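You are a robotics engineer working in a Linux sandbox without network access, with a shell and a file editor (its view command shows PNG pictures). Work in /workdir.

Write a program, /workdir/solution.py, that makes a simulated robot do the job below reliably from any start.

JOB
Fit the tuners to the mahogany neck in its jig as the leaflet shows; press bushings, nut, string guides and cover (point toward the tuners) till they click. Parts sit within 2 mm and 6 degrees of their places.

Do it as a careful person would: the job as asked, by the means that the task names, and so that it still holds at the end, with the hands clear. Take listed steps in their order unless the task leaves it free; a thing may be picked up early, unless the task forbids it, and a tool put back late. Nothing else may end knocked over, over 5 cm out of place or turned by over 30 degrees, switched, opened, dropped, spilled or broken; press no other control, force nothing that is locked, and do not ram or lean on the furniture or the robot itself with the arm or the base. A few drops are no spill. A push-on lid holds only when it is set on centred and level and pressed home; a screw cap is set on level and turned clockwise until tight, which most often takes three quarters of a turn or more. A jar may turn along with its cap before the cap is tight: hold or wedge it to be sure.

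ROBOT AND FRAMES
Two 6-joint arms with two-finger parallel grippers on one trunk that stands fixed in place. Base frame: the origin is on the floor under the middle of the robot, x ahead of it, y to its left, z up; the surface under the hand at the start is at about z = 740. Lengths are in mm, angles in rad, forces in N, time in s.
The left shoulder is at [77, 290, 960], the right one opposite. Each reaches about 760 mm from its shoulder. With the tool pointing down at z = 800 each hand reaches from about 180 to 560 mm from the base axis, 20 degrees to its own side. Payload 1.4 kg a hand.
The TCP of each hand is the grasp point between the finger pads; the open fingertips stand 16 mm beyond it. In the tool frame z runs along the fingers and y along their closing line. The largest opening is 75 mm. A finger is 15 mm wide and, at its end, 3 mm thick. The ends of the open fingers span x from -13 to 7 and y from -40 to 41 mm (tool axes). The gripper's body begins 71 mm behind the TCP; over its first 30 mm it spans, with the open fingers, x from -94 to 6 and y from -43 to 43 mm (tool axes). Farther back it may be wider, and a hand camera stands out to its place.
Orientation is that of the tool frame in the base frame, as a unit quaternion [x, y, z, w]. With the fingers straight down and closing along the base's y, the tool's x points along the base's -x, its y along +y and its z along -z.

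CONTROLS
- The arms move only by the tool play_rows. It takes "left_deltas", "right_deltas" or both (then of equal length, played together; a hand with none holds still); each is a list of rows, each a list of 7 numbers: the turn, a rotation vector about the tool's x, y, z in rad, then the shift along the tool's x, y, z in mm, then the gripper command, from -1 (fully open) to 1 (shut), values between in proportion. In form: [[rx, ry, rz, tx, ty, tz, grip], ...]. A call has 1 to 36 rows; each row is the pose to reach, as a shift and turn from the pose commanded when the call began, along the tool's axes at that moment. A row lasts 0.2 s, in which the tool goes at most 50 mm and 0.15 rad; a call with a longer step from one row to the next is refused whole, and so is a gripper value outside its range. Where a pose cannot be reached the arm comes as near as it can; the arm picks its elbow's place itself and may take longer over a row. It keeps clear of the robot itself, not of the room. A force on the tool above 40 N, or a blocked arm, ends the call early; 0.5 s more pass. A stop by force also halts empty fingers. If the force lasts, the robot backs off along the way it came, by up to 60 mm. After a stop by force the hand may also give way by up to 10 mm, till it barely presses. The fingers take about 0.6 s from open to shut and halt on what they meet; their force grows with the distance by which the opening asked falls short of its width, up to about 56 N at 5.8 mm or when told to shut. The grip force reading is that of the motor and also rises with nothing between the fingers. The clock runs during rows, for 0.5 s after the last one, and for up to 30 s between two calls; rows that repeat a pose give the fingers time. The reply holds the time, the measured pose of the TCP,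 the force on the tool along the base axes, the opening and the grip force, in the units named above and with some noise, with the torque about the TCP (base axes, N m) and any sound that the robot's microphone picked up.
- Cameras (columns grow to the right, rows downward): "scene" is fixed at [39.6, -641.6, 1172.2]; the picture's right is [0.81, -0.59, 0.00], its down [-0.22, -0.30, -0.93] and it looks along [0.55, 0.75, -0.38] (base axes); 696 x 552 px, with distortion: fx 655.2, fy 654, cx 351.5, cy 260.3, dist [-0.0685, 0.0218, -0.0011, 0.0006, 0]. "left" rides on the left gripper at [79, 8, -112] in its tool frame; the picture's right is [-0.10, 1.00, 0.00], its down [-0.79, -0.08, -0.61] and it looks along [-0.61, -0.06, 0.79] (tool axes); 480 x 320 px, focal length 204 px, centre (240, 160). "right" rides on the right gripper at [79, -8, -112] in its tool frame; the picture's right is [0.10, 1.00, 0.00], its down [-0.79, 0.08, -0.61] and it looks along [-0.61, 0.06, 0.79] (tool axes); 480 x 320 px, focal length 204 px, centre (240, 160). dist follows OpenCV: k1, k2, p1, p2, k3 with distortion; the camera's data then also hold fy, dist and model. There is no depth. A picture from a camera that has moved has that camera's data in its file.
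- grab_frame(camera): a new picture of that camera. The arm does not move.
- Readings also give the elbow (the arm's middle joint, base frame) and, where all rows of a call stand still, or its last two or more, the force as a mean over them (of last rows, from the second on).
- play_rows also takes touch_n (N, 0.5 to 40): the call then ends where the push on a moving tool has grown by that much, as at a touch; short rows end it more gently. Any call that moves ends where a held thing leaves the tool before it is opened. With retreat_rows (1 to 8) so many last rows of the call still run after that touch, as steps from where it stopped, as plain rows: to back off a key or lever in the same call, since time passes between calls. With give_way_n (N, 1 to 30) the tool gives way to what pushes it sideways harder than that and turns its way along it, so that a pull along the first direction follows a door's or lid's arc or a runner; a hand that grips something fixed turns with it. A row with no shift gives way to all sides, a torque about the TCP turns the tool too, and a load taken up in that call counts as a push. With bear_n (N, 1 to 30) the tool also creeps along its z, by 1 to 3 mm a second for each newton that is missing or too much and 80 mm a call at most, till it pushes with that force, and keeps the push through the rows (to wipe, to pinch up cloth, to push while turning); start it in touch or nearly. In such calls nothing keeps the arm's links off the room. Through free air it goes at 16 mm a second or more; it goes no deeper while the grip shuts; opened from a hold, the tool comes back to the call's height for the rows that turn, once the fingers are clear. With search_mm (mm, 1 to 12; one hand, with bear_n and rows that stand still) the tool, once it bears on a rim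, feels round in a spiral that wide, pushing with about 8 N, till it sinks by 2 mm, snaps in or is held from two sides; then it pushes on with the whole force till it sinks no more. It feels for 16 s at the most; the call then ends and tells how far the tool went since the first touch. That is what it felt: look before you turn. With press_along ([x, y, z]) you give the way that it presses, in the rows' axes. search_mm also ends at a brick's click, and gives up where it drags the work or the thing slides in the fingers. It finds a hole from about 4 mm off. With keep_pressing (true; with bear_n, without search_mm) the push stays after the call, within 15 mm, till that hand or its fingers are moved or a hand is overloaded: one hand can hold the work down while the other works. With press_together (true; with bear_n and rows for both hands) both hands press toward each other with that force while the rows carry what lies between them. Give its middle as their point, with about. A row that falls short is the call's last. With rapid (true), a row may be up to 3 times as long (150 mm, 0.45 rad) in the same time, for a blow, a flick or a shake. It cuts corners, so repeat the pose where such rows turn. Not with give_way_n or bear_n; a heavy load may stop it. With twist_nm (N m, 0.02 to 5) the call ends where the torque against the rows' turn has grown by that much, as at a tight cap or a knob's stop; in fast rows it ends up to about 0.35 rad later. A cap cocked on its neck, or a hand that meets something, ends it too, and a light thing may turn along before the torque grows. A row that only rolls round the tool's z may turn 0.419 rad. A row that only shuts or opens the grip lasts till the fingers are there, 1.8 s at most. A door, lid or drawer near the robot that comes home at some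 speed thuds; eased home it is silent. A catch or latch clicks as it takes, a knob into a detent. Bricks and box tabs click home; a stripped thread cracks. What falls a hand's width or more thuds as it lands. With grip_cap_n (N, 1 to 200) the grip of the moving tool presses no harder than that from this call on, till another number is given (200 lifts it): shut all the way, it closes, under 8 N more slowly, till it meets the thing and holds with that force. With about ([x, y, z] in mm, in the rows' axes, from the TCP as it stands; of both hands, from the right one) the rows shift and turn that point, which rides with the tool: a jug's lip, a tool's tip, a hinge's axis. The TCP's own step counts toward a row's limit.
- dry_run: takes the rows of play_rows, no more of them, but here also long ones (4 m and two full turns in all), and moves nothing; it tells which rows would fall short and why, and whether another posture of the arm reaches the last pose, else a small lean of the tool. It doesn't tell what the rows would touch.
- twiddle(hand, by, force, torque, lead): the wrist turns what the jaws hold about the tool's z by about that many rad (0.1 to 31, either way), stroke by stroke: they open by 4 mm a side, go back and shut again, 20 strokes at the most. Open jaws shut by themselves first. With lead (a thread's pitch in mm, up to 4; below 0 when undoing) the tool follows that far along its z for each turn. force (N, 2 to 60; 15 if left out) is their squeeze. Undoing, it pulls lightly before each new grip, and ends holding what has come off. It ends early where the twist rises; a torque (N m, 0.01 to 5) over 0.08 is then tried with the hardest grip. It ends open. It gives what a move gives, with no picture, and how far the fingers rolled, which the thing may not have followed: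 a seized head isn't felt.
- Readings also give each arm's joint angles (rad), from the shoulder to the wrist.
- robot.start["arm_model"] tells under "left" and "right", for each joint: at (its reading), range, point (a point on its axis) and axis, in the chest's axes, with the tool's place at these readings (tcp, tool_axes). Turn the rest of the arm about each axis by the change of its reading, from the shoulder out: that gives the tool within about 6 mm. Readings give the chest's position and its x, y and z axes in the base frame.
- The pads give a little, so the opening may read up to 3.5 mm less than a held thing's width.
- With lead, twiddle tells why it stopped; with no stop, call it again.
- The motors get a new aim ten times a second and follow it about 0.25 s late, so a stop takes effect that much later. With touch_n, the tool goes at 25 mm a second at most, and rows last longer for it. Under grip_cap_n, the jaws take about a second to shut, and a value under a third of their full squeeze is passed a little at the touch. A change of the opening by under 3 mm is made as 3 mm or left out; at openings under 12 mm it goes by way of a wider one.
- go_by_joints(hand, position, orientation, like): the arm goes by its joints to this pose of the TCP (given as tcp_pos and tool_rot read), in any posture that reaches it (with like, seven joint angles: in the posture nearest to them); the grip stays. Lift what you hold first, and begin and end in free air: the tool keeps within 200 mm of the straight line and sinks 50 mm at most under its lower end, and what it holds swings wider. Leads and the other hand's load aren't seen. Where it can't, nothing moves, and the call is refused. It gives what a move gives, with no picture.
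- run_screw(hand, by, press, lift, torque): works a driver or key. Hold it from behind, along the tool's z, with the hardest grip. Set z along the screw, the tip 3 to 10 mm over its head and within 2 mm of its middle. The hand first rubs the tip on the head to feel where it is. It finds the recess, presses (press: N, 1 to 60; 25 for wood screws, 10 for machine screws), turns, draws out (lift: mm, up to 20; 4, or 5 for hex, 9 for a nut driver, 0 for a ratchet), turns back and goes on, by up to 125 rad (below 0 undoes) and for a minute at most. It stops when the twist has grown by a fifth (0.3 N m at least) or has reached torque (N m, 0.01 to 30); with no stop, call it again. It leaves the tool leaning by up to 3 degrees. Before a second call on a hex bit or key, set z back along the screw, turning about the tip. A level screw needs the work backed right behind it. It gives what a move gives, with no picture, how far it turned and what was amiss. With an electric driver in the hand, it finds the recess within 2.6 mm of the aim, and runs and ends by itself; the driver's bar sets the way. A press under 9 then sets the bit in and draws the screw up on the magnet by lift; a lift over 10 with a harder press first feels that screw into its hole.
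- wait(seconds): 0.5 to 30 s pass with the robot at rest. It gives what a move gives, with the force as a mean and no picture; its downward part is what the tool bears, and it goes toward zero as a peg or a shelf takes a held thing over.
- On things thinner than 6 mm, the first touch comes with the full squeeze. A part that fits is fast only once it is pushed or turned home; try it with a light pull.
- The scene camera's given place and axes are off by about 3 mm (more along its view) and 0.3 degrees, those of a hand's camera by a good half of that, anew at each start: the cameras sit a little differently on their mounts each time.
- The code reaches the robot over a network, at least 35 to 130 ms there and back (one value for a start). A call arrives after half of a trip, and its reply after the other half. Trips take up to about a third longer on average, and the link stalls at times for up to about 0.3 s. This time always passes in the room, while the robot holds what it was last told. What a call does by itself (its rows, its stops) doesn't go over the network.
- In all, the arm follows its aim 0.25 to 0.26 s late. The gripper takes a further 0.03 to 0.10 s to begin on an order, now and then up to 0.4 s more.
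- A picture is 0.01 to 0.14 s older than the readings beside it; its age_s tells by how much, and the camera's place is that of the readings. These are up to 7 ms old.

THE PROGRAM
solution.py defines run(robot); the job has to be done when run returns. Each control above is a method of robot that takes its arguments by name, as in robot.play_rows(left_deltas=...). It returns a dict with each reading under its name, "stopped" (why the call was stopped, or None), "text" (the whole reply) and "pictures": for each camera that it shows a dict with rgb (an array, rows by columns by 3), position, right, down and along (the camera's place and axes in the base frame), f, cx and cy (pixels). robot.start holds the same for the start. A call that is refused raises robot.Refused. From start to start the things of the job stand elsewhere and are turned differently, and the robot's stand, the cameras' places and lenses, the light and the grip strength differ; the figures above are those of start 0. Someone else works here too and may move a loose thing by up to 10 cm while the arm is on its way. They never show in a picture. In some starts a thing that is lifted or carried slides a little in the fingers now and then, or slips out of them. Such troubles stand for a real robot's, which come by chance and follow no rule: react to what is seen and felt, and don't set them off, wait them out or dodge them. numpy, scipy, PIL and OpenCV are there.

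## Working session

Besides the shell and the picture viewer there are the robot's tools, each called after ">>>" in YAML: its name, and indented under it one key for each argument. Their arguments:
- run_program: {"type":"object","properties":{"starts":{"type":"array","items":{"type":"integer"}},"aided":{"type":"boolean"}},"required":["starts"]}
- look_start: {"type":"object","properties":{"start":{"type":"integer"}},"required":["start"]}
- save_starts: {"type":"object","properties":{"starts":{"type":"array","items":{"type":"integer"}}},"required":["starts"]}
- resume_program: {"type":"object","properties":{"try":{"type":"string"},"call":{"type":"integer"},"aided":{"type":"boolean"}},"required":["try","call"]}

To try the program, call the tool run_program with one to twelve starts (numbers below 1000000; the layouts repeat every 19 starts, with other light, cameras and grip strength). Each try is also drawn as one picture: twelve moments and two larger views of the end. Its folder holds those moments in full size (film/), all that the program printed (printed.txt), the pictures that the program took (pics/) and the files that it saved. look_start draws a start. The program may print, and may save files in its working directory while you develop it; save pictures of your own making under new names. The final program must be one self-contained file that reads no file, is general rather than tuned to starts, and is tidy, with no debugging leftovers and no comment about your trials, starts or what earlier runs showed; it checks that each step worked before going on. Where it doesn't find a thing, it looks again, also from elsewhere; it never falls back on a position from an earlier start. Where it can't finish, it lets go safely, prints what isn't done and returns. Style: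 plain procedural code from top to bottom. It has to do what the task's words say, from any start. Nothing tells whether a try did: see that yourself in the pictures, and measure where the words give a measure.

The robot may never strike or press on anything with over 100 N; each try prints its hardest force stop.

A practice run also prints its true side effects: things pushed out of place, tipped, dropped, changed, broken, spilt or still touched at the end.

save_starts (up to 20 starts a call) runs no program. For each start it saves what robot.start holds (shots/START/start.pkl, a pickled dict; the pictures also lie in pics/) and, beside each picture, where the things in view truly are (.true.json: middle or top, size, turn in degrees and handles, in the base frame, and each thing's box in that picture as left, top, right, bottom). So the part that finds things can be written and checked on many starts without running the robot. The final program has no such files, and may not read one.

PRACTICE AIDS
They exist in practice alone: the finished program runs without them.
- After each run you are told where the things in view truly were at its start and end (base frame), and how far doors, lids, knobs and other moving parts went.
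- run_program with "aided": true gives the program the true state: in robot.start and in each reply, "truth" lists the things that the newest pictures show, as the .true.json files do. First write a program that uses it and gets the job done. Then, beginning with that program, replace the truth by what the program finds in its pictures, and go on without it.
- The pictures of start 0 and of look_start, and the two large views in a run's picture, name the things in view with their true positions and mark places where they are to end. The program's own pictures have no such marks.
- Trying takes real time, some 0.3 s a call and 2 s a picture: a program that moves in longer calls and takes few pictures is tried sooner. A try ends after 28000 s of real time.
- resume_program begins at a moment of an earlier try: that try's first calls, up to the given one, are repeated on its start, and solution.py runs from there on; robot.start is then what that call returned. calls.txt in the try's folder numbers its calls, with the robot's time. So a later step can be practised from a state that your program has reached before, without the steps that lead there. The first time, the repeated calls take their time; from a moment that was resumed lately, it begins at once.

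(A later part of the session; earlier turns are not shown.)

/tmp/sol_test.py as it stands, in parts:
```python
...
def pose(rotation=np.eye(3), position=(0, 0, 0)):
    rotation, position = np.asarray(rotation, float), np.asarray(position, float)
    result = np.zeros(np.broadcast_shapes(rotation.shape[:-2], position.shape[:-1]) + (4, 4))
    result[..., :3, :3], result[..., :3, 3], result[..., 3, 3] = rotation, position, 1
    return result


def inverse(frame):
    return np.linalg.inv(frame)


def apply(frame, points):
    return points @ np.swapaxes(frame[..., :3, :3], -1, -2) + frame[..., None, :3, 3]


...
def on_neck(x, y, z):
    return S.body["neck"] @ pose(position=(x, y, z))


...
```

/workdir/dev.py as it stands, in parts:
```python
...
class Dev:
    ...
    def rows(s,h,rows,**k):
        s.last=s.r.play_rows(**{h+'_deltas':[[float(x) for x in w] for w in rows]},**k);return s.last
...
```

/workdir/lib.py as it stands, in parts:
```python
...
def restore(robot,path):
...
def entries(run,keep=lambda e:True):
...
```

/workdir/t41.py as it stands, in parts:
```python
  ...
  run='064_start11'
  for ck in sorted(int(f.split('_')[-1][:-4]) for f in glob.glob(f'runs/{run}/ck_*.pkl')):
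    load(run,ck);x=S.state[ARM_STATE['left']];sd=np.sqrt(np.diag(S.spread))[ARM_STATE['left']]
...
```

>>> run_program:
  starts: [0,2,3,8,12,14,15,18]
  aided: true

```text
start 0: the program ran to its end; ended at 988 s after 815 calls; force stops 0; side effects: tn neck is still touched; tn nut is still touched; picture: runs/070_start0/film.png
truly, at the start (base frame, mm): mahogany neck middle [605.0, 210.0, 777.0], turned -89.0 degrees; bass side tuner middle [390.0, -178.0, 767.0], turned -9.0 degrees; bass side tuner middle [501.0, -172.0, 767.0], turned 24.0 degrees; bass side tuner middle [565.0, -140.0, 767.0], turned -104.0 degrees; treble side tuner middle [362.0, -264.0, 767.0], turned -27.0 degrees; treble side tuner middle [474.0, -252.0, 767.0], turned -153.0 degrees; treble side tuner middle [578.0, -270.0, 767.0], turned 39.0 degrees; tuner bushing middle [352.0, 190.0, 753.0], turned 86.0 degrees; tuner bushing middle [398.0, 351.0, 744.0], turned 168.0 degrees; tuner bushing middle [396.0, -75.0, 744.0], turned -90.0 degrees; tuner bushing middle [382.0, 43.0, 753.0], turned 158.0 degrees; tuner bushing middle [392.0, 246.0, 746.0], turned 94.0 degrees; tuner bushing middle [375.0, -12.0, 753.0], turned -56.0 degrees; bone nut middle [395.0, 410.0, 742.0], turned 178.0 degrees; truss rod cover middle [332.0, 259.0, 751.0], turned 0.0 degrees; string guide middle [317.0, 328.0, 744.0], turned 25.0 degrees
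truly, at the end (base frame, mm): mahogany neck middle [493.0, 222.0, 783.0], turned -90.0 degrees; bass side tuner middle [528.0, 21.0, 777.0], turned -90.0 degrees; bass side tuner middle [528.0, -19.0, 777.0], turned -90.0 degrees; bass side tuner middle [528.0, -58.0, 777.0], turned -89.0 degrees; treble side tuner middle [457.0, -19.0, 777.0], turned 90.0 degrees; treble side tuner middle [457.0, -59.0, 777.0], turned 90.0 degrees; treble side tuner middle [457.0, 21.0, 777.0], turned 90.0 degrees; tuner bushing middle [354.0, 190.0, 753.0], turned 85.0 degrees; tuner bushing middle [398.0, 351.0, 744.0], turned 168.0 degrees; tuner bushing middle [396.0, -75.0, 744.0], turned -90.0 degrees; tuner bushing middle [383.0, 43.0, 753.0], turned 157.0 degrees; tuner bushing middle [394.0, 246.0, 746.0], turned 92.0 degrees; tuner bushing middle [376.0, -12.0, 753.0], turned -56.0 degrees; bone nut middle [493.0, 88.0, 799.0], turned -90.0 degrees; truss rod cover middle [333.0, 259.0, 750.0], turned 0.0 degrees; string guide middle [317.0, 328.0, 744.0], turned 25.0 degrees
a tuner: the far tuner isn't in the fingers as it should be
815 733s

start 2: the program ran to its end; ended at 933 s after 768 calls; force stops 0; side effects: tn nut is still touched; picture: runs/070_start2/film.png
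truly, at the start (base frame, mm): mahogany neck middle [483.0, 54.0, 777.0], turned -89.0 degrees; bass side tuner middle [189.0, -406.0, 761.0], turned 96.0 degrees; bass side tuner middle [268.0, -287.0, 767.0], turned -23.0 degrees; bass side tuner middle [509.0, -311.0, 758.0], turned -26.0 degrees; treble side tuner middle [252.0, -386.0, 767.0], turned -178.0 degrees; treble side tuner middle [345.0, -394.0, 767.0], turned 90.0 degrees; treble side tuner middle [463.0, -431.0, 767.0], turned -159.0 degrees; tuner bushing middle [246.0, 16.0, 744.0], turned -74.0 degrees; tuner bushing middle [247.0, -118.0, 744.0], turned 151.0 degrees; tuner bushing middle [229.0, 106.0, 753.0], turned 141.0 degrees; tuner bushing middle [182.0, -117.0, 746.0], turned 107.0 degrees; tuner bushing middle [212.0, -167.0, 753.0], turned -90.0 degrees; tuner bushing middle [179.0, -181.0, 744.0], turned -90.0 degrees; bone nut middle [214.0, 244.0, 751.0], turned 86.0 degrees; truss rod cover middle [176.0, 192.0, 746.0], turned -119.0 degrees; string guide middle [243.0, 180.0, 744.0], turned 127.0 degrees
truly, at the end (base frame, mm): mahogany neck middle [343.0, 70.0, 783.0], turned -90.0 degrees; bass side tuner middle [378.0, -130.0, 777.0], turned -90.0 degrees; bass side tuner middle [378.0, -210.0, 777.0], turned -90.0 degrees; bass side tuner middle [378.0, -170.0, 777.0], turned -90.0 degrees; treble side tuner middle [306.0, -210.0, 777.0], turned 90.0 degrees; treble side tuner middle [306.0, -170.0, 777.0], turned 90.0 degrees; treble side tuner middle [306.0, -130.0, 777.0], turned 90.0 degrees; tuner bushing middle [246.0, 16.0, 744.0], turned -74.0 degrees; tuner bushing middle [247.0, -118.0, 744.0], turned 151.0 degrees; tuner bushing middle [229.0, 106.0,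 753.0], turned 141.0 degrees; tuner bushing middle [182.0, -117.0, 746.0], turned 107.0 degrees; tuner bushing middle [212.0, -167.0, 753.0], turned -90.0 degrees; tuner bushing middle [179.0, -181.0, 744.0], turned -90.0 degrees; bone nut middle [345.0, -58.0, 801.0], turned -90.0 degrees; truss rod cover middle [176.0, 192.0, 746.0], turned -119.0 degrees; string guide middle [243.0, 180.0, 744.0], turned 127.0 degrees
a tuner: the far tuner isn't where it was
a tuner: the far tuner has slid in the fingers
768 687s

start 3: the program crashed; ended at 1767 s after 1495 calls; force stops 0; side effects: none; picture: runs/070_start3/film.png
truly, at the start (base frame, mm): mahogany neck middle [564.0, 230.0, 777.0], turned -92.0 degrees; bass side tuner middle [321.0, -118.0, 761.0], turned 115.0 degrees; bass side tuner middle [505.0, -292.0, 767.0], turned -173.0 degrees; bass side tuner middle [578.0, -176.0, 768.0], turned 123.0 degrees; treble side tuner middle [386.0, -302.0, 762.0], turned -169.0 degrees; treble side tuner middle [445.0, -244.0, 767.0], turned 90.0 degrees; treble side tuner middle [580.0, -239.0, 767.0], turned 118.0 degrees; tuner bushing middle [328.0, -53.0, 753.0], turned -88.0 degrees; tuner bushing middle [264.0, 269.0, 744.0], turned 118.0 degrees; tuner bushing middle [332.0, 79.0, 753.0], turned -94.0 degrees; tuner bushing middle [279.0, 186.0, 744.0], turned -88.0 degrees; tuner bushing middle [342.0, -13.0, 746.0], turned 180.0 degrees; tuner bushing middle [278.0, 77.0, 744.0], turned -38.0 degrees; bone nut middle [305.0, 326.0, 751.0], turned -147.0 degrees; truss rod cover middle [305.0, 366.0, 754.0], turned -85.0 degrees; string guide middle [320.0, 409.0, 753.0], turned -165.0 degrees
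truly, at the end (base frame, mm): mahogany neck middle [505.0, 221.0, 770.0], turned -90.0 degrees; tuner bushing middle [264.0, 269.0, 744.0], turned 118.0 degrees; tuner bushing middle [332.0, 79.0, 753.0], turned -94.0 degrees; tuner bushing middle [279.0, 186.0, 744.0], turned -88.0 degrees; tuner bushing middle [278.0, 77.0, 744.0], turned -38.0 degrees; bone nut middle [305.0, 326.0, 751.0], turned -147.0 degrees; truss rod cover middle [305.0, 366.0, 754.0], turned -85.0 degrees; string guide middle [320.0, 409.0, 753.0], turned -165.0 degrees; string guide middle [323.0, 134.0, 753.0], turned -35.0 degrees; neck cradle middle [577.0, 229.0, 752.0], turned -91.0 degrees; leaflet middle [759.0, 208.0, 873.0], turned -89.0 degrees; neck jig middle [442.0, 222.0, 755.0], turned -90.0 degrees; fittings board middle [312.0, 170.0, 748.0], turned -90.0 degrees; tuner board middle [445.0, -205.0, 744.0], turned -90.0 degrees
the neck: the neck isn't in the fingers as it should be
the neck: the neck isn't to be found
the neck: the neck isn't to be found
the neck: the neck isn't to be found
the neck: the neck isn't to be found
the neck: the neck isn't to be found
the neck: the neck isn't to be found
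the neck: the neck isn't to be found
the neck: the neck isn't to be found
the neck: the neck isn't to be found
the neck: the neck isn't to be found
the neck: the neck isn't to be found
the neck: the neck isn't to be found
the neck: the neck isn't to be found
1495 1022s
Traceback (most recent call last):
  File "solution.py", line 10, in run
    accomplish(*step)
    ~~~~~~~~~~^^^^^^^
  File "/workdir/src/z_run.py", line 69, in accomplish
    raise Defeat
lib.Defeat

start 8: the program ran to its end; ended at 1269 s after 989 calls; force stops 0; side effects: tn neck is still touched; tn nut is still touched; picture: runs/070_start8/film.png
truly, at the start (base frame, mm): mahogany neck middle [520.0, 231.0, 777.0], turned -91.0 degrees; bass side tuner middle [242.0, -202.0, 762.0], turned 14.0 degrees; bass side tuner middle [330.0, -279.0, 767.0], turned -101.0 degrees; bass side tuner middle [550.0, -129.0, 758.0], turned -74.0 degrees; treble side tuner middle [323.0, -180.0, 767.0], turned 8.0 degrees; treble side tuner middle [408.0, -267.0, 767.0], turned 46.0 degrees; treble side tuner middle [519.0, -284.0, 767.0], turned -175.0 degrees; tuner bushing middle [273.0, 174.0, 753.0], turned 101.0 degrees; tuner bushing middle [278.0, -17.0, 753.0], turned 31.0 degrees; tuner bushing middle [268.0, 140.0, 753.0], turned -176.0 degrees; tuner bushing middle [238.0, 100.0, 753.0], turned -116.0 degrees; tuner bushing middle [253.0, -92.0, 746.0], turned 68.0 degrees; tuner bushing middle [238.0, 243.0, 753.0], turned -8.0 degrees; bone nut middle [235.0, 412.0, 751.0], turned 159.0 degrees; truss rod cover middle [287.0, 221.0, 751.0], turned 172.0 degrees; string guide middle [258.0, 275.0, 758.0], turned -90.0 degrees
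truly, at the end (base frame, mm): mahogany neck middle [393.0, 220.0, 783.0], turned -90.0 degrees; bass side tuner middle [429.0, 20.0, 777.0], turned -90.0 degrees; treble side tuner middle [357.0, -60.0, 777.0], turned 90.0 degrees; treble side tuner middle [357.0, -20.0, 777.0], turned 90.0 degrees; treble side tuner middle [357.0, 20.0, 777.0], turned 90.0 degrees; tuner bushing middle [273.0, 175.0, 753.0], turned 101.0 degrees; tuner bushing middle [278.0, -16.0, 753.0], turned 31.0 degrees; tuner bushing middle [268.0, 141.0, 753.0], turned -176.0 degrees; tuner bushing middle [239.0, 101.0, 753.0], turned -116.0 degrees; tuner bushing middle [251.0, -92.0, 746.0], turned 96.0 degrees; tuner bushing middle [238.0, 243.0, 753.0], turned -8.0 degrees; bone nut middle [393.0, 87.0, 798.0], turned -90.0 degrees; truss rod cover middle [288.0, 221.0, 751.0], turned 173.0 degrees; string guide middle [258.0, 276.0, 758.0], turned -90.0 degrees; string guide middle [303.0, 311.0, 744.0], turned -3.0 degrees; neck jig middle [392.0, 221.0, 755.0], turned -90.0 degrees
nut: the nut won't come to hand
989 840s

start 12: the program ran to its end; ended at 1102 s after 920 calls; force stops 0; side effects: tn nut is still touched; picture: runs/070_start12/film.png
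truly, at the start (base frame, mm): mahogany neck middle [665.0, 224.0, 777.0], turned -90.0 degrees; bass side tuner middle [446.0, -208.0, 767.0], turned -90.0 degrees; bass side tuner middle [525.0, -192.0, 767.0], turned 110.0 degrees; bass side tuner middle [672.0, -152.0, 765.0], turned 37.0 degrees; treble side tuner middle [391.0, -263.0, 762.0], turned 78.0 degrees; treble side tuner middle [488.0, -277.0, 767.0], turned -41.0 degrees; treble side tuner middle [673.0, -221.0, 767.0], turned -41.0 degrees; tuner bushing middle [400.0, 191.0, 753.0], turned -18.0 degrees; tuner bushing middle [417.0, 253.0, 753.0], turned 31.0 degrees; tuner bushing middle [431.0, 2.0, 753.0], turned 59.0 degrees; tuner bushing middle [412.0, 31.0, 753.0], turned -90.0 degrees; tuner bushing middle [376.0, 153.0, 744.0], turned 12.0 degrees; tuner bushing middle [382.0, 241.0, 746.0], turned 76.0 degrees; bone nut middle [424.0, 404.0, 751.0], turned -8.0 degrees; truss rod cover middle [412.0, 339.0, 754.0], turned -90.0 degrees; string guide middle [444.0, 81.0, 744.0], turned -159.0 degrees
truly, at the end (base frame, mm): mahogany neck middle [543.0, 222.0, 783.0], turned -90.0 degrees; bass side tuner middle [578.0, 21.0, 777.0], turned -89.0 degrees; bass side tuner middle [578.0, -59.0, 777.0], turned -89.0 degrees; bass side tuner middle [578.0, -19.0, 777.0], turned -89.0 degrees; treble side tuner middle [506.0, -19.0, 777.0], turned 89.0 degrees; treble side tuner middle [507.0, 21.0, 777.0], turned 90.0 degrees; treble side tuner middle [506.0, -59.0, 777.0], turned 89.0 degrees; tuner bushing middle [400.0, 191.0, 753.0], turned -18.0 degrees; tuner bushing middle [417.0, 253.0, 753.0], turned 31.0 degrees; tuner bushing middle [431.0, 2.0, 753.0], turned 59.0 degrees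; tuner bushing middle [412.0, 31.0, 753.0], turned -90.0 degrees; tuner bushing middle [376.0, 153.0, 744.0], turned 12.0 degrees; tuner bushing middle [382.0, 241.0, 746.0], turned 76.0 degrees; bone nut middle [543.0, 91.0, 801.0], turned -90.0 degrees; truss rod cover middle [412.0, 339.0, 754.0], turned -90.0 degrees; string guide middle [444.0, 81.0, 744.0], turned -159.0 degrees
a tuner: the near tuner isn't in the fingers as it should be
920 760s

start 14: the program ran to its end; ended at 1377 s after 1100 calls; force stops 0; side effects: tn neck is still touched; tn nut is still touched; picture: runs/070_start14/film.png
truly, at the start (base frame, mm): mahogany neck middle [685.0, 228.0, 777.0], turned -88.0 degrees; bass side tuner middle [421.0, -139.0, 767.0], turned 98.0 degrees; bass side tuner middle [548.0, -166.0, 767.0], turned -95.0 degrees; bass side tuner middle [603.0, -153.0, 767.0], turned -8.0 degrees; treble side tuner middle [410.0, -220.0, 769.0], turned -72.0 degrees; treble side tuner middle [501.0, -232.0, 767.0], turned -65.0 degrees; treble side tuner middle [591.0, -287.0, 769.0], turned -12.0 degrees; tuner bushing middle [376.0, 195.0, 744.0], turned -12.0 degrees; tuner bushing middle [447.0, 52.0, 744.0], turned 114.0 degrees; tuner bushing middle [390.0, 118.0, 753.0], turned -1.0 degrees; tuner bushing middle [412.0, 31.0, 753.0], turned -90.0 degrees; tuner bushing middle [399.0, -53.0, 753.0], turned -85.0 degrees; tuner bushing middle [446.0, -26.0, 744.0], turned 76.0 degrees; bone nut middle [384.0, 378.0, 750.0], turned -180.0 degrees; truss rod cover middle [430.0, 368.0, 754.0], turned -81.0 degrees; string guide middle [423.0, 132.0, 753.0], turned 151.0 degrees
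truly, at the end (base frame, mm): mahogany neck middle [543.0, 220.0, 783.0], turned -90.0 degrees; bass side tuner middle [578.0, 20.0, 777.0], turned -90.0 degrees; bass side tuner middle [578.0, -60.0, 777.0], turned -90.0 degrees; bass side tuner middle [578.0, -20.0, 777.0], turned -90.0 degrees; treble side tuner middle [507.0, -20.0, 777.0], turned 90.0 degrees; treble side tuner middle [507.0, -60.0, 777.0], turned 91.0 degrees; treble side tuner middle [507.0, 20.0, 777.0], turned 90.0 degrees; tuner bushing middle [376.0, 195.0, 744.0], turned -12.0 degrees; tuner bushing middle [447.0, 52.0, 744.0], turned 114.0 degrees; tuner bushing middle [390.0, 118.0, 753.0], turned -1.0 degrees; tuner bushing middle [412.0, 31.0, 753.0], turned -90.0 degrees; tuner bushing middle [399.0, -53.0, 753.0], turned -85.0 degrees; tuner bushing middle [446.0, -26.0, 744.0], turned 76.0 degrees; bone nut middle [544.0, 87.0, 799.0], turned -90.0 degrees; truss rod cover middle [430.0, 368.0, 754.0], turned -81.0 degrees; string guide middle [423.0, 132.0, 753.0], turned 157.0 degrees
the neck: the neck met something on its way
1100 933s

start 15: the program ran to its end; ended at 836 s after 697 calls; force stops 0; side effects: tn nut is still touched; picture: runs/070_start15/film.png
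truly, at the start (base frame, mm): mahogany neck middle [513.0, 46.0, 777.0], turned -89.0 degrees; bass side tuner middle [317.0, -320.0, 767.0], turned -92.0 degrees; bass side tuner middle [401.0, -283.0, 767.0], turned 81.0 degrees; bass side tuner middle [440.0, -346.0, 767.0], turned -152.0 degrees; treble side tuner middle [319.0, -390.0, 767.0], turned -130.0 degrees; treble side tuner middle [416.0, -436.0, 767.0], turned -139.0 degrees; treble side tuner middle [492.0, -423.0, 767.0], turned 143.0 degrees; tuner bushing middle [253.0, 147.0, 753.0], turned -3.0 degrees; tuner bushing middle [230.0, -42.0, 744.0], turned -52.0 degrees; tuner bushing middle [264.0, 17.0, 753.0], turned 9.0 degrees; tuner bushing middle [280.0, -183.0, 753.0], turned 16.0 degrees; tuner bushing middle [297.0, -96.0, 744.0], turned -36.0 degrees; tuner bushing middle [227.0, -251.0, 744.0], turned 110.0 degrees; bone nut middle [296.0, 144.0, 749.0], turned 0.0 degrees; truss rod cover middle [262.0, 189.0, 754.0], turned -90.0 degrees; string guide middle [267.0, 89.0, 753.0], turned 84.0 degrees
truly, at the end (base frame, mm): mahogany neck middle [393.0, 71.0, 783.0], turned -90.0 degrees; bass side tuner middle [428.0, -130.0, 777.0], turned -90.0 degrees; bass side tuner middle [428.0, -210.0, 777.0], turned -90.0 degrees; bass side tuner middle [428.0, -170.0, 777.0], turned -90.0 degrees; treble side tuner middle [357.0, -210.0, 777.0], turned 90.0 degrees; treble side tuner middle [357.0, -169.0, 777.0], turned 90.0 degrees; treble side tuner middle [357.0, -129.0, 777.0], turned 90.0 degrees; tuner bushing middle [253.0, 147.0, 753.0], turned -3.0 degrees; tuner bushing middle [230.0, -42.0, 744.0], turned -52.0 degrees; tuner bushing middle [264.0, 17.0, 753.0], turned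 9.0 degrees; tuner bushing middle [280.0, -183.0, 753.0], turned 16.0 degrees; tuner bushing middle [297.0, -96.0, 744.0], turned -36.0 degrees; tuner bushing middle [227.0, -251.0, 744.0], turned 110.0 degrees; bone nut middle [394.0, -59.0, 801.0], turned 90.0 degrees; truss rod cover middle [262.0, 189.0, 754.0], turned -90.0 degrees; string guide middle [267.0, 89.0, 753.0], turned 83.0 degrees
697 648s

start 18: the program ran to its end; ended at 1229 s after 1234 calls; force stops 0; side effects: tn neck is still touched; tn nut is still touched; picture: runs/070_start18/film.png
truly, at the start (base frame, mm): mahogany neck middle [582.0, 223.0, 777.0], turned -93.0 degrees; bass side tuner middle [367.0, -146.0, 767.0], turned -36.0 degrees; bass side tuner middle [437.0, -157.0, 767.0], turned 28.0 degrees; bass side tuner middle [597.0, -139.0, 758.0], turned 175.0 degrees; treble side tuner middle [357.0, -244.0, 767.0], turned 90.0 degrees; treble side tuner middle [395.0, -298.0, 761.0], turned -112.0 degrees; treble side tuner middle [514.0, -270.0, 767.0], turned -106.0 degrees; tuner bushing middle [310.0, 196.0, 753.0], turned 66.0 degrees; tuner bushing middle [303.0, 232.0, 753.0], turned -70.0 degrees; tuner bushing middle [344.0, 1.0, 747.0], turned 94.0 degrees; tuner bushing middle [346.0, -75.0, 744.0], turned -161.0 degrees; tuner bushing middle [280.0, -2.0, 744.0], turned 167.0 degrees; tuner bushing middle [348.0, 76.0, 744.0], turned 29.0 degrees; bone nut middle [346.0, 417.0, 742.0], turned -144.0 degrees; truss rod cover middle [345.0, 342.0, 749.0], turned -2.0 degrees; string guide middle [260.0, 287.0, 744.0], turned -16.0 degrees
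truly, at the end (base frame, mm): mahogany neck middle [446.0, 222.0, 783.0], turned -90.0 degrees; bass side tuner middle [483.0, -19.0, 777.0], turned -90.0 degrees; bass side tuner middle [483.0, -59.0, 777.0], turned -90.0 degrees; bass side tuner middle [482.0, 21.0, 777.0], turned -90.0 degrees; treble side tuner middle [411.0, -59.0, 777.0], turned 90.0 degrees; treble side tuner middle [411.0, 21.0, 777.0], turned 90.0 degrees; treble side tuner middle [411.0, -19.0, 777.0], turned 90.0 degrees; tuner bushing middle [344.0, 1.0, 747.0], turned 94.0 degrees; tuner bushing middle [280.0, -2.0, 744.0], turned 167.0 degrees; tuner bushing middle [348.0, 76.0, 744.0], turned 29.0 degrees; bone nut middle [447.0, 88.0, 796.0], turned 90.0 degrees; string guide middle [319.0, 162.0, 753.0], turned 139.0 degrees; neck jig middle [444.0, 222.0, 755.0], turned -90.0 degrees; fittings board middle [312.0, 170.0, 748.0], turned -90.0 degrees; neck cradle middle [582.0, 223.0, 752.0], turned -93.0 degrees; tuner board middle [445.0, -205.0, 744.0], turned -90.0 degrees
the neck: the neck doesn't lie true
the neck: the neck doesn't lie true
the neck: the neck doesn't lie true
1234 894s
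```

```bash
cd /workdir && cat > t52.py <<'E'
import sys;from lib import *
res={}
for r in sorted(glob.glob(f'runs/{sys.argv[1]}_*')):
    r=r[5:];rows={}
    for e in entries(r,lambda e:e['what']=='trial'):
        o=np.array(e['offs']);z=[(x[0]/3-794.8 if x else np.nan) for x in e['zs']]
        rows.setdefault(e['s'],[]).append('y%s z%s T%.1f'%('/'.join('%.0f'%v for v in o[1:,1]),'/'.join('%.1f'%v for v in o[[0,-1],2]),z[-1]))
        res.setdefault(e['s'],[]).append(z[-1])
    for s in rows: print(r[9:],s,' | '.join(rows[s]))
for s in res: z=np.array(res[s]);print(s,len(z),'in',np.mean(z<2.1).round(2),'ridge',np.mean((z>=2.1)&(z<4.8)).round(2),'board',np.mean(z>=4.8).round(2))
E
python t52.py 070; grep -n "lost\|setback" runs/070_start3/log.txt | head -5
```

```text
0 O y-4/-2/-2 z3.0/2.4 T3.2 | y-3/-2/-2 z3.5/2.5 T3.2 | y-2/-2/-1 z3.9/3.6 T3.5 | y-2/-2/-1 z3.7/3.1 T3.2 | y-2/-2/-1 z3.8/3.3 T3.2
0 A y-1/-0/8 z3.9/6.1 T6.5 | y-2/4/3 z4.1/5.8 T6.2 | y-2/-1/-0 z4.5/3.6 T4.2 | y-1/4/3 z3.8/5.9 T6.2 | y-1/-1/-1 z3.8/3.3 T3.2
0 B y-1/-0/-0 z3.1/2.4 T4.2 | y-2/-1/-0 z4.7/2.8 T4.2 | y-1/6/5 z4.3/5.9 T6.2 | y-2/-1/-0 z4.1/2.7 T3.2 | y-1/-0/-0 z4.6/4.0 T4.2
12 O y-2/-1/-1 z2.6/0.8 T3.2 | y-1/-0/-0 z3.2/2.4 T4.2 | y-3/-1/-0 z2.1/1.7 T3.2 | y-2/-2/-1 z1.9/1.5 T3.2 | y-3/-2/-1 z1.6/1.2 T3.2
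12 A y-0/0/2 z3.1/3.6 T5.5 | y-1/0/0 z4.5/2.5 T4.2 | y-0/-0/-0 z4.5/2.2 T4.2 | y-2/2/0 z5.4/2.8 T5.5 | y-2/-0/-0 z7.0/3.0 T3.9
12 B y-0/-0/-0 z5.1/2.1 T3.9 | y-1/0/0 z3.1/2.6 T4.5 | y0/3/3 z4.4/4.2 T6.2 | y-0/1/1 z4.5/3.1 T4.9 | y3/4/3 z5.1/4.6 T6.5
14 O y-4/-1/-1 z2.7/1.9 T3.2 | y-3/-2/-1 z2.9/3.1 T3.5 | y-2/-2/-0 z3.5/2.9 T3.2 | y-3/-1/-1 z4.2/2.9 T2.9 | y-2/-1/-2 z3.3/2.5 T2.9
14 A y-1/0/0 z4.9/2.1 T3.2 | y-0/0/1 z3.0/4.6 T5.2 | y-2/-1/-0 z3.5/4.3 T4.2 | y-1/-0/0 z4.1/5.3 T5.2 | y-1/-1/-1 z4.8/3.0 T3.2
14 B y0/2/1 z3.6/4.0 T5.2 | y-0/0/1 z3.9/2.2 T3.2 | y-1/-1/-0 z3.4/2.9 T3.2 | y-0/1/1 z4.6/4.4 T5.2 | y-1/-0/0 z4.5/3.9 T4.5
15 O y-1/-1/-1 z2.1/1.9 T1.2 | y-2/-1/-1 z2.7/2.2 T1.2 | y-2/-2/-2 z2.6/2.6 T1.2 | y-2/-2/-1 z2.7/2.9 T1.2 | y-2/-2/-2 z2.8/3.1 T1.2
15 A y-1/-0/0 z5.1/2.5 T1.2 | y-2/-1/-0 z5.1/2.5 T1.2 | y-2/-2/-1 z3.9/2.8 T1.2 | y-0/1/3 z7.7/7.7 T6.2 | y-2/-2/-1 z7.4/3.1 T1.2
15 B y-1/-0/0 z4.9/2.1 T1.2 | y-1/-0/-0 z4.3/2.4 T1.2 | y-1/2/2 z7.4/7.2 T6.2 | y-2/-1/-1 z5.1/3.0 T1.2 | y1/2/2 z7.7/7.7 T6.2
18 O y-3/-2/-2 z3.3/2.2 T3.2 | y-1/-0/-1 z3.5/1.0 T1.2 | y-3/-2/-2 z3.1/2.8 T3.2 | y-2/-0/-0 z3.9/0.8 T1.2 | y-1/-0/-0 z2.9/0.7 T1.2
18 A y-1/-1/-0 z4.3/1.8 T1.5 | y-1/-0/0 z4.5/1.7 T1.9 | y-1/-0/-0 z4.5/2.6 T2.5 | y-0/-0/-0 z4.6/1.1 T1.2 | y-1/0/-0 z4.6/1.4 T1.5
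18 B y-0/0/1 z4.4/1.8 T2.2 | y-1/0/0 z5.7/1.9 T2.2 | y-0/0/1 z4.2/1.2 T1.5 | y-1/-0/1 z5.2/2.2 T2.2 | y-0/0/1 z4.6/1.2 T1.2
2 O y-2/-2/1 z2.7/0.7 T1.5 | y-2/0/1 z2.7/0.6 T1.9 | y-3/0/0 z2.2/0.8 T1.5 | y-1/-1/-1 z2.1/1.7 T2.9 | y-0/-0/0 z2.7/1.0 T1.5
2 A y0/1/1 z4.6/1.3 T2.2 | y-0/2/2 z4.2/0.9 T1.9 | y5/5/5 z3.6/5.4 T6.2 | y0/0/1 z5.2/0.7 T1.9 | y-0/1/1 z4.3/1.0 T1.5
2 B y1/2/2 z5.2/1.1 T1.5 | y1/2/2 z5.4/1.2 T1.9 | y0/1/1 z3.2/0.9 T1.5 | y6/6/6 z4.9/5.1 T6.2 | y4/5/5 z4.0/5.3 T6.2
8 O y-2/1/1 z2.7/2.0 T2.5 | y1/1/1 z2.6/1.7 T2.2 | y-3/1/1 z2.3/1.9 T2.9 | y-0/-0/-0 z1.8/1.0 T2.2 | y-1/-0/-0 z1.9/2.4 T3.2
8 A y1/1/1 z3.8/2.3 T2.2 | y0/1/1 z4.7/2.6 T3.2 | y1/1/1 z3.7/1.9 T2.5 | y2/4/5 z4.1/5.5 T6.2 | y-1/0/0 z4.5/2.2 T2.9
8 B y2/2/2 z4.6/2.1 T3.2 | y2/2/2 z5.6/2.0 T2.2 | y1/2/2 z4.9/2.3 T2.5 | y0/1/1 z5.1/1.6 T2.5 | y-0/0/0 z3.5/2.4 T2.9
O 35 in 0.34 ridge 0.66 board 0.0
A 35 in 0.31 ridge 0.4 board 0.29
B 35 in 0.23 ridge 0.49 board 0.29
455:471 lost width=0.00 at=[ 33.8 254.8 849.5]
456:471 setback trouble=the neck isn't in the fingers as it should be
460:550 setback trouble=the neck isn't to be found
464:631 setback trouble=the neck isn't to be found
468:710 setback trouble=the neck isn't to be found
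```

```bash
cd /workdir && cat src/j_neck.py; grep -n "def find_neck" -A45 src/f_survey.py
```

```text
# ---------------------------------------------------------------- the neck

NECK_WEIGHT, NECK_LEVEL, POST_TOP = 4.0, 770.3, 796.6
NECK_SEARCH = [(60, -330), (-60, -330), (-60, -170), (60, -170), (60, 0), (-60, 0), (-60, 200), (60, 200)]


def neck_grip(start, goal):
    """The left tool's pose on the neck; it leans no farther than the reach demands, lest the neck roll in the fingers."""
    choices = np.array([(yaw, pitch, lean) for yaw in (-90, 90) for pitch in range(-20, 31, 5) for lean in range(0, 33, 2)]) * DEG
    grips = np.array([pose(turn(-Y * lean) @ pointing_down(yaw, pitch), (0, NECK_BALANCE, 16 + 7 * lean)) for yaw, pitch, lean in choices])
    grips[:, 2, 3] += np.clip(TABLE + 4 - apply(start, NECK_BALANCE * Y[None])[0, 2], 0, 3)
    costs = 8 * choices[:, 2] ** 2 + 0.08 * np.maximum(choices[:, 2] / DEG - 18, 0) ** 2 + 3 * (choices[:, 1] - 0.1) ** 2
    for frame, weight in ((start, 0.3), (shifted(start, 45 * Z), 0.3), (goal, 1), (shifted(goal, 45 * Z), 0.3)):
        costs += weight * (reach_cost("left", frame @ grips) + body_cost("left", frame @ grips, 70))
    if costs.min() == np.inf:
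        raise Setback("the neck is out of reach")
    note("neckgrip", choice=choices[costs.argmin()] / DEG, cost=costs.min())
    return grips[costs.argmin()]


def neck_goal(lift=0.0):
    return S.body["jig"] @ pose(position=(0, POST_OFFSET, NECK_LEVEL + lift))


def neck_offsets(goal):
    """How far the neck's head, its middle and its heel are from where this pose has them."""
    points = np.outer([0, NECK_BALANCE, NECK_END], Y)
    return apply(S.body["neck"], points) - apply(goal, points)


def neck_is_down(across=1.3):
    """Whether the neck lies true; the margin kept for errors of measurement shrinks with each setback."""
    (head, middle, _), across = neck_offsets(neck_goal()), min(across + 0.2 * S.setbacks, 1.9)
    return max(length(head[:2]), length(middle[:2])) < across and max(abs(head[2]), abs(middle[2])) < 1.5


def neck_is_on_posts():
    head = neck_offsets(neck_goal())[0]
    return length(head[:2]) < 4 and head[2] < POST_TOP - NECK_LEVEL - 3.5


def see_neck():
    """Measures where the neck lies, by views of its head, its middle and its heel; seeks it if it has moved."""
    known = S.body["neck"]
    for sought in (False, True):
        if sought:
            x, y = apply(known, NECK_BALANCE * Y[None])[0, :2]
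            targets = [(np.clip(x + i, -110, 130), np.clip(y + j, -250, 480)) for i, j in NECK_SEARCH]
            find_neck(overview(np.array(targets), 250), (x, y, 765), (110, 110, 25), (0.07, 0.5, 0.5))
        disturb("neck", [0.003, 0.02, 0.005, 1.5, 1.5, 1], NECK_BALANCE * Y)
        disturb("jig", [0, 0, 0.001, 0.4, 0.4, 0], 240 * Y)
        views = overview(apply(S.body["neck"], np.outer([-45, 60, 250, 490], Y))[:, :2], 210)
        note("neck", views=views, off=list(neck_offsets(neck_goal())), neck=dg(S.body["neck"]), truth_=trf("mahog", 0))
        if sum(view.neck_matches for view in views) > 70 * len(views) > 0:
            return
    S.body["neck"] = known
    raise Setback("the neck isn't to be found")


def see_carried_neck(hands, doubt=1.0):
    """Measures how the neck hangs in the left hand, whose arm flexes under the load."""
    arm, state, part = S.arm["left"], ARM_STATE["left"], BODY_STATE["neck"]
    S.body["neck"] = tool_pose("left") @ arm.held.frame
    S.spread[state, state][-6:, -6:] += np.diag(2 * doubt * REMAINDER) ** 2
    modes, carried = error_modes("left", arm.reading, arm.angles, arm.slack), np.eye(STATE_SIZE)
    modes[3:] += np.cross(modes[:3].T, S.body["neck"][:3, 3] - tool_pose("left")[:3, 3]).T
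    carried[part], carried[part, state] = 0, modes
    S.spread = carried @ S.spread @ carried.T
    disturb("neck", [0.02, 0.015 * doubt, 0.002 * doubt, 0.4 * doubt, 2.5, 0.4 * doubt], NECK_BALANCE * Y)
    for hand in hands:
        look(hand)
    note("carried", views=[S.seen[hand] for hand in hands], off=list(neck_offsets(neck_goal())), roll=dg(S.body["neck"])[1] / DEG)
    arm.held.frame = inverse(tool_pose("left")) @ S.body["neck"]


def steer_neck(frame):
    held = S.arm["left"].held
    nudge("left", frame @ inverse(held.frame), (held.frame @ [0, 80, 0, 1])[:3], [170, 60, 200])


def grasp_neck():
    arm, grip = S.arm["left"], neck_grip(S.body["neck"], neck_goal())
    tool = S.body["neck"] @ grip
    arm.grip = 1 - 70 / 37.5
    travel("left", shifted(tool, -45 * tool[:3, 2]))
    disturb("neck", [0.001, 0.005, 0.001, 1, 1, 0.3], NECK_BALANCE * Y)
    if look("left").neck_matches < 25:
        raise Setback("the neck isn't where it was")
    tool = S.body["neck"] @ grip
    glide("left", shifted(tool, -12 * tool[:3, 2]), 8)
    settle("left", tool, 1.5, 2, 4, np.zeros(3), pace=5)
    miss = miss_of("left", tool, np.zeros(3))
    if length(miss) > 6:
        raise Setback("the fingers don't get down beside the neck")
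    set_fingers("left", 0)
    note("shut", miss=twist_between(tool, tool_pose("left")), width=arm.width)
    arm.held = Record(kind="neck", frame=inverse(tool_pose("left")) @ S.body["neck"], width=48)
    check_grip("left")
    see_carried_neck(["left"], 3)
    bear("left", NECK_WEIGHT)
    see_carried_neck(["left"], 2)


def release_neck(frame):
    """Lets the neck down the last bit to this pose, and takes the hand off it."""
    steer_neck(shifted(frame, -Z))
    S.body["neck"] = frame
    bear("left", 0.0)
    S.arm["left"].held = None
    set_fingers("left", 66)
    tool = tool_pose("left")
    glide("left", shifted(tool, -45 * tool[:3, 2]), 8)


def carry_neck(frame, pace):
    if glide("left", frame @ inverse(S.arm["left"].held.frame), pace)["stopped"]:
        raise Setback("the neck met something on its way")
    see_carried_neck(["left"], 2)


def carry_neck_over(frame):
    """Lifts the neck clear of the posts, levels it and brings it over this pose."""
    middle, goal = (apply(each, NECK_BALANCE * Y[None])[0] for each in (S.body["neck"], frame))
    carry_neck(shifted(S.body["neck"], max(POST_TOP + 4 - middle[2], 8) * Z), 6)
    carry_neck(shifted(frame, np.r_[0.85 * (middle - goal)[:2], POST_TOP + 20 - goal[2]]), 8)
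    carry_neck(shifted(frame, (POST_TOP + 18 - goal[2]) * Z), 10)


def put_neck_down():
    """Lets go of the neck where it is safe: on the posts if it is on them, or else on its cradle."""
    see_carried_neck(["left"], 2)
    frame = neck_goal() if neck_is_on_posts() else S.cradle
    if frame is S.cradle:
        carry_neck_over(frame)
    for lift in (10, 3, 3):
        steer_neck(shifted(frame, lift * Z))
        see_carried_neck(["left"])
    release_neck(frame)


def lower_neck():
    """Steers the carried neck, watched by the right camera, over the posts and down on them."""
    clear, waited = POST_TOP - NECK_LEVEL, 0
    travel("right", viewpoint("right", neck_goal(clear + 10)[:3, 3], 200, steepness=17 * DEG)[0], np.inf)
    for _ in range(90):
        see_carried_neck(HANDS)
        head, middle, heel = neck_offsets(neck_goal())
        astray = max(length(head[:2]), abs(middle[0]) / 1.4) - 0.07 * waited
        if neck_is_on_posts():
            lift = max(head[2] - 9, 3)
            if head[2] < 5.5 and heel[2] < 6 and astray < 0.6:
                return
        elif astray < (0.9 if head[2] > clear + 1.5 else 1.6) and head[2] < clear + 7 and middle[2] > clear - 1.5:
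            lift, waited = clear - 7, -1
        else:
            lift = clear + 4
        waited += lift in (3, clear + 4) or waited < 0
        steer_neck(neck_goal(lift))
    raise Setback("the neck won't go down over the posts")


def mount_neck():
    """Puts the neck on the tuners' posts, or sets it straight if it is on them."""
    see_neck()
    if S.setbacks and not neck_is_on_posts():
        if abs(neck_offsets(neck_goal())[0, 0]) < 95:
            grasp_neck()
            put_neck_down()
            see_neck()
        seat_tuners()
    if not neck_is_down():
        grasp_neck()
        if not neck_is_on_posts():
            carry_neck_over(neck_goal())
        lower_neck()
        release_neck(neck_goal())
        see_neck()
    if not neck_is_down():
        raise Setback("the neck doesn't lie true")
    note_neck_in_place()
78:def find_neck(views, centre, shifts, turns):
79-    """Finds the neck, whose middle is within so much of a centre: many guesses are improved, and ever fewer kept."""
80-    pattern, signs, chance = neck_pattern(), [neck_signs(view) for view in views], np.random.default_rng(S.setbacks)
81-    limits = np.r_[turns, shifts]
82-    guesses = (np.c_[chance.triangular(-1, 0, 1, (16000, 3)), chance.uniform(-1, 1, (16000, 3))] * limits)[:, None]
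83-    for blur, kept in zip((9, 8, 7, 6, 5, 4, 4, 3, 3, 2, 2, 2, 1.5, 1.5, 1, 1), np.geomspace(300, 2, 16).astype(int)):
84-        frames = pose(turn(guesses.reshape(-1, 6)[:, :3]), centre + guesses.reshape(-1, 6)[:, 3:]) @ pose(position=-NECK_BALANCE * Y)
85-        places, score = apply(frames, pattern[:, :3]).astype(np.float32), 0
86-        for view, sign in zip(views, signs):
87-            pixels, depth = project(view.camera, places)
88-            score = score + np.einsum("nij,ij,ni->n", sample(cv2.GaussianBlur(sign, (0, 0), blur), pixels + 20), pattern[:, 3:], depth > 20)
89-        scores = score.reshape(len(guesses), -1)
90-        best = guesses[np.arange(len(guesses)), scores.argmax(1)][np.argsort(-scores.max(1))[:kept]]
91-        steps = chance.normal(size=(kept, 4000 // kept, 6)) * blur * [0.002, 0.03, 0.003, 0.7, 2, 1]
92-        steps *= chance.uniform(0, 1, steps.shape) ** 2 * (np.arange(4000 // kept) > 0)[:, None]
93-        guesses = np.clip(best[:, None] + 2 * steps, -limits, limits)
94-    expect_body("neck", frames[score.argmax()], np.minimum([0.005, 0.03, 0.006, 1.5, 1.5, 1.5], limits), NECK_BALANCE * Y)
95-
96-
97-def survey():
98-    """Ties both arms to the bench, and finds the neck and the loose parts."""
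99-    S.parts, S.cradle, S.neck_known, views = [], None, False, []
100-    forget()
101-    expect_bench()
102-    for hand in ("right", "left"):
103-        views.append(find_nest(hand, hand == "right"))
104-        measure_fingers(hand)
105-        views += [view_of(hand, (x, y, 750), 210) for x, y in SURVEY[hand]]
106-    centre_origin()
107-    views = [view for view in views if view.matches > 40]
108-    find_neck(views, (135, 250, 764), (60, 60, 1), (0.002, 0.005, 0.1))
109-    S.cradle, S.neck_known, S.marks = S.body["neck"], True, np.vstack([bench_marks(), neck_marks()])
110-    map_ground()
111-    for area in BENCH_AREAS:
112-        S.parts += find_parts(views, area, S.parts)
113-    note("survey", views=views, found=S.parts)
114-
115-
116-def overview(targets, distance, widest=9.0):
117-    """Pictures of these places on the bench, each by the hand that gets there most easily."""
118-    costs = [{hand: viewpoint(hand, np.r_[target, 750.0], distance)[1] + 0.004 * length(target + S.origin[:2] - [200, 300 * SIDE[hand]])
119-              for hand in HANDS} for target in targets]
120-    views = []
121-    for hand in sorted(HANDS, key=lambda each: each != S.active):
122-        for target, cost in zip(targets, costs):
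123-            tool = viewpoint(hand, np.r_[target, 750.0], distance)[0]
```

```bash
cd /workdir && cat > t53.py <<'E'
import sys;from t8h import *
for r in sorted(glob.glob(f'runs/{sys.argv[1]}_*')):
    c=sorted(glob.glob(r+'/ck_*.pkl'),key=lambda s:int(s.split('_')[-1][:-4]))
    if len(c)<2: continue
    restore(R(),c[-1]);del S.robot.n
    h=S.h;held=S.arm[h].held;g=inverse(S.body['neck'])@pose(S.g[:3,:3],on_neck(0,103.55,20.3)[:3,3]);tool=g@inverse(held.frame)
    P=apply(tool,np.vstack([(LOWER_FINGER+Y*20.8)*[1,s,1] for s in (1,-1)]))
    P=P[abs(P[:,0])<22.5]
    over=P[P[:,1]>106.2]
    print(r[5:],h,'w',held.width,'tool z',tool[:3,2].round(2),'x',tool[:3,0].round(2),'low',P[P[:,2].argmin()].round(1),'over board lowest',(over[:,2].min()-26).round(1) if len(over) else None)
    L=[l for l in open(r+'/log.txt') if ' shut ' in l or ' held v' in l or ' plan ' in l]
    k=max(i for i,l in enumerate(L) if ' shut ' in l)
    import re
    for l in L[k-1:k+3]: print('    ',re.sub(r'\s+',' ',l)[:150])
E
python t53.py 070
```

```text
070_start0 left w 43.0 tool z [ 0.   -0.39 -0.92] x [ 0.   -0.92  0.39] low [-20.8 104.5  22.4] over board lowest -1.7
     673 plan move=hand=left width=43.00 direct=True cost=2.23 
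     683 shut miss=[ 0.2 -0.1 0.3 -1.5 -0.5 -0.9] width=41.80 
     690 held view=m114/16 part=<nut [ -0.7 104.7 803.6] t1 c0.08 e0.75> change=[-0.9 0. -0.1 0. -1. 0.1] slid=False other=(np.float64(0.75), np.float64(0.
     693 held view=m112/9 part=<nut [ 3.3 102.8 802. ] t1 c-0.31 e0.73> change=[-1. 0. -0.1 -0. -0.3 0.3] slid=False other=(np.float64(0.73), np.float64(0.
070_start12 left w 43.0 tool z [-0.   -0.43 -0.9 ] x [-0.   -0.9   0.43] low [ 20.8 104.2  23.1] over board lowest -1.2
     777 plan move=hand=left width=43.00 direct=True cost=3.59 
     786 shut miss=[-0.1 0. 0.1 -0.9 -1. -0.8] width=41.80 
     793 held view=m111/10 part=<nut [ 0.2 105.8 803.3] t2 c0.13 e0.57> change=[ 1.4 -0. 0. -0. -0.9 -0.4] slid=False other=(np.float64(0.57), np.float64(0
     795 held view=m111/10 part=<nut [ 0.2 103.2 803.1] t2 c-0.52 e0.66> change=[ 1.2 -0. 0.1 -0. 0.1 -0.1] slid=False other=(np.float64(0.66), np.float64(
070_start14 left w 43.0 tool z [ 0.   -0.39 -0.92] x [ 0.   -0.92  0.39] low [ 20.8 104.3  22.6] over board lowest -1.5
     856 plan move=hand=left width=43.00 direct=True cost=3.71 
     864 shut miss=[-0.5 0.2 -0.1 -1.3 -0.6 -0.6] width=41.70 
     871 held view=m114/12 part=<nut [ 1. 104.2 805.5] t2 c0.03 e0.60> change=[-1.7 0. 0. 0. -0.8 0.4] slid=False other=(np.float64(0.6), np.float64(0.68))
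     874 held view=m113/10 part=<nut [ 1.8 102.8 802. ] t2 c-0.17 e0.63> change=[-1.5 -0. 0.1 0. -0.3 0.4] slid=False other=(np.float64(0.63), np.float64(0
070_start15 right w 43.0 tool z [-0.    0.22 -0.98] x [-0.   -0.98 -0.22] low [20.8 96.2 23.1] over board lowest -0.5
     543 plan move=hand=right width=43.00 direct=True cost=1.39 
     554 shut miss=[ 0. 0.2 -0.2 0.6 -0.1 0.4] width=41.80 
     563 held view=m193/73 part=<nut [ -1.3 105. 802.6] t1 c0.33 e0.65> change=[-0.6 -0. 0. 0. -0.3 0.7] slid=False other=(np.float64(0.65), np.float64(0.7
     566 held view=m197/77 part=<nut [ 0.4 102.7 802.2] t1 c0.31 e0.67> change=[-0.5 -0.1 0.1 0. -0.5 0.5] slid=False other=(np.float64(0.67), np.float64(0
070_start18 left w 43.0 tool z [ 0.   -0.41 -0.91] x [ 0.    0.91 -0.41] low [-20.8 104.1  22.6] over board lowest 2.1
     1077 plan move=hand=left width=43.00 direct=True cost=1.83 
     1091 shut miss=[-0.3 0.2 0.1 0.7 -0.6 -0.6] width=41.80 
     1099 held view=m180/63 part=<nut [ 3.8 108.9 800.8] t1 c0.70 e0.36> change=[-0.1 0.2 0.1 -0. 0.2 0.1] slid=False other=(np.float64(0.36), np.float64(0
     1102 held view=m168/56 part=<nut [ 4.2 103.1 803.1] t1 c1.00 e0.33> change=[-0.5 0.1 0.1 -0. -0.4 0.1] slid=False other=(np.float64(0.33), np.float64(
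070_start2 right w 4.5 tool z [-0.01  0.   -1.  ] x [-1.   -0.    0.01] low [ 5.6 79.9 25.7] over board lowest -0.3
     619 plan move=hand=right width=4.50 direct=True cost=1.63 
     632 shut miss=[ 0.3 0.6 0.1 0.7 0.3 -0.3] width=3.90 
     640 held view=m229/145 part=<nut [ 0.1 104. 804. ] t0 c-0.32 e0.57> change=[-0.1 0. 0.1 0.1 -0.2 0.1] slid=False other=(np.float64(0.57), np.float64(0
     641 held view=m232/151 part=<nut [ 0. 104. 804.] t0 c-0.35 e0.57> change=[-0.1 0. 0.1 0.1 -0.2 0.1] slid=False other=(np.float64(0.57), np.float64(0.6Traceback (most recent call last):
  File "/workdir/t53.py", line 6, in <module>
    h=S.h;held=S.arm[h].held;g=inverse(S.body['neck'])@pose(S.g[:3,:3],on_neck(0,103.55,20.3)[:3,3]);tool=g@inverse(held.frame)
                                                                                                                    ^^^^^^^^^^
AttributeError: 'NoneType' object has no attribute 'frame'
```

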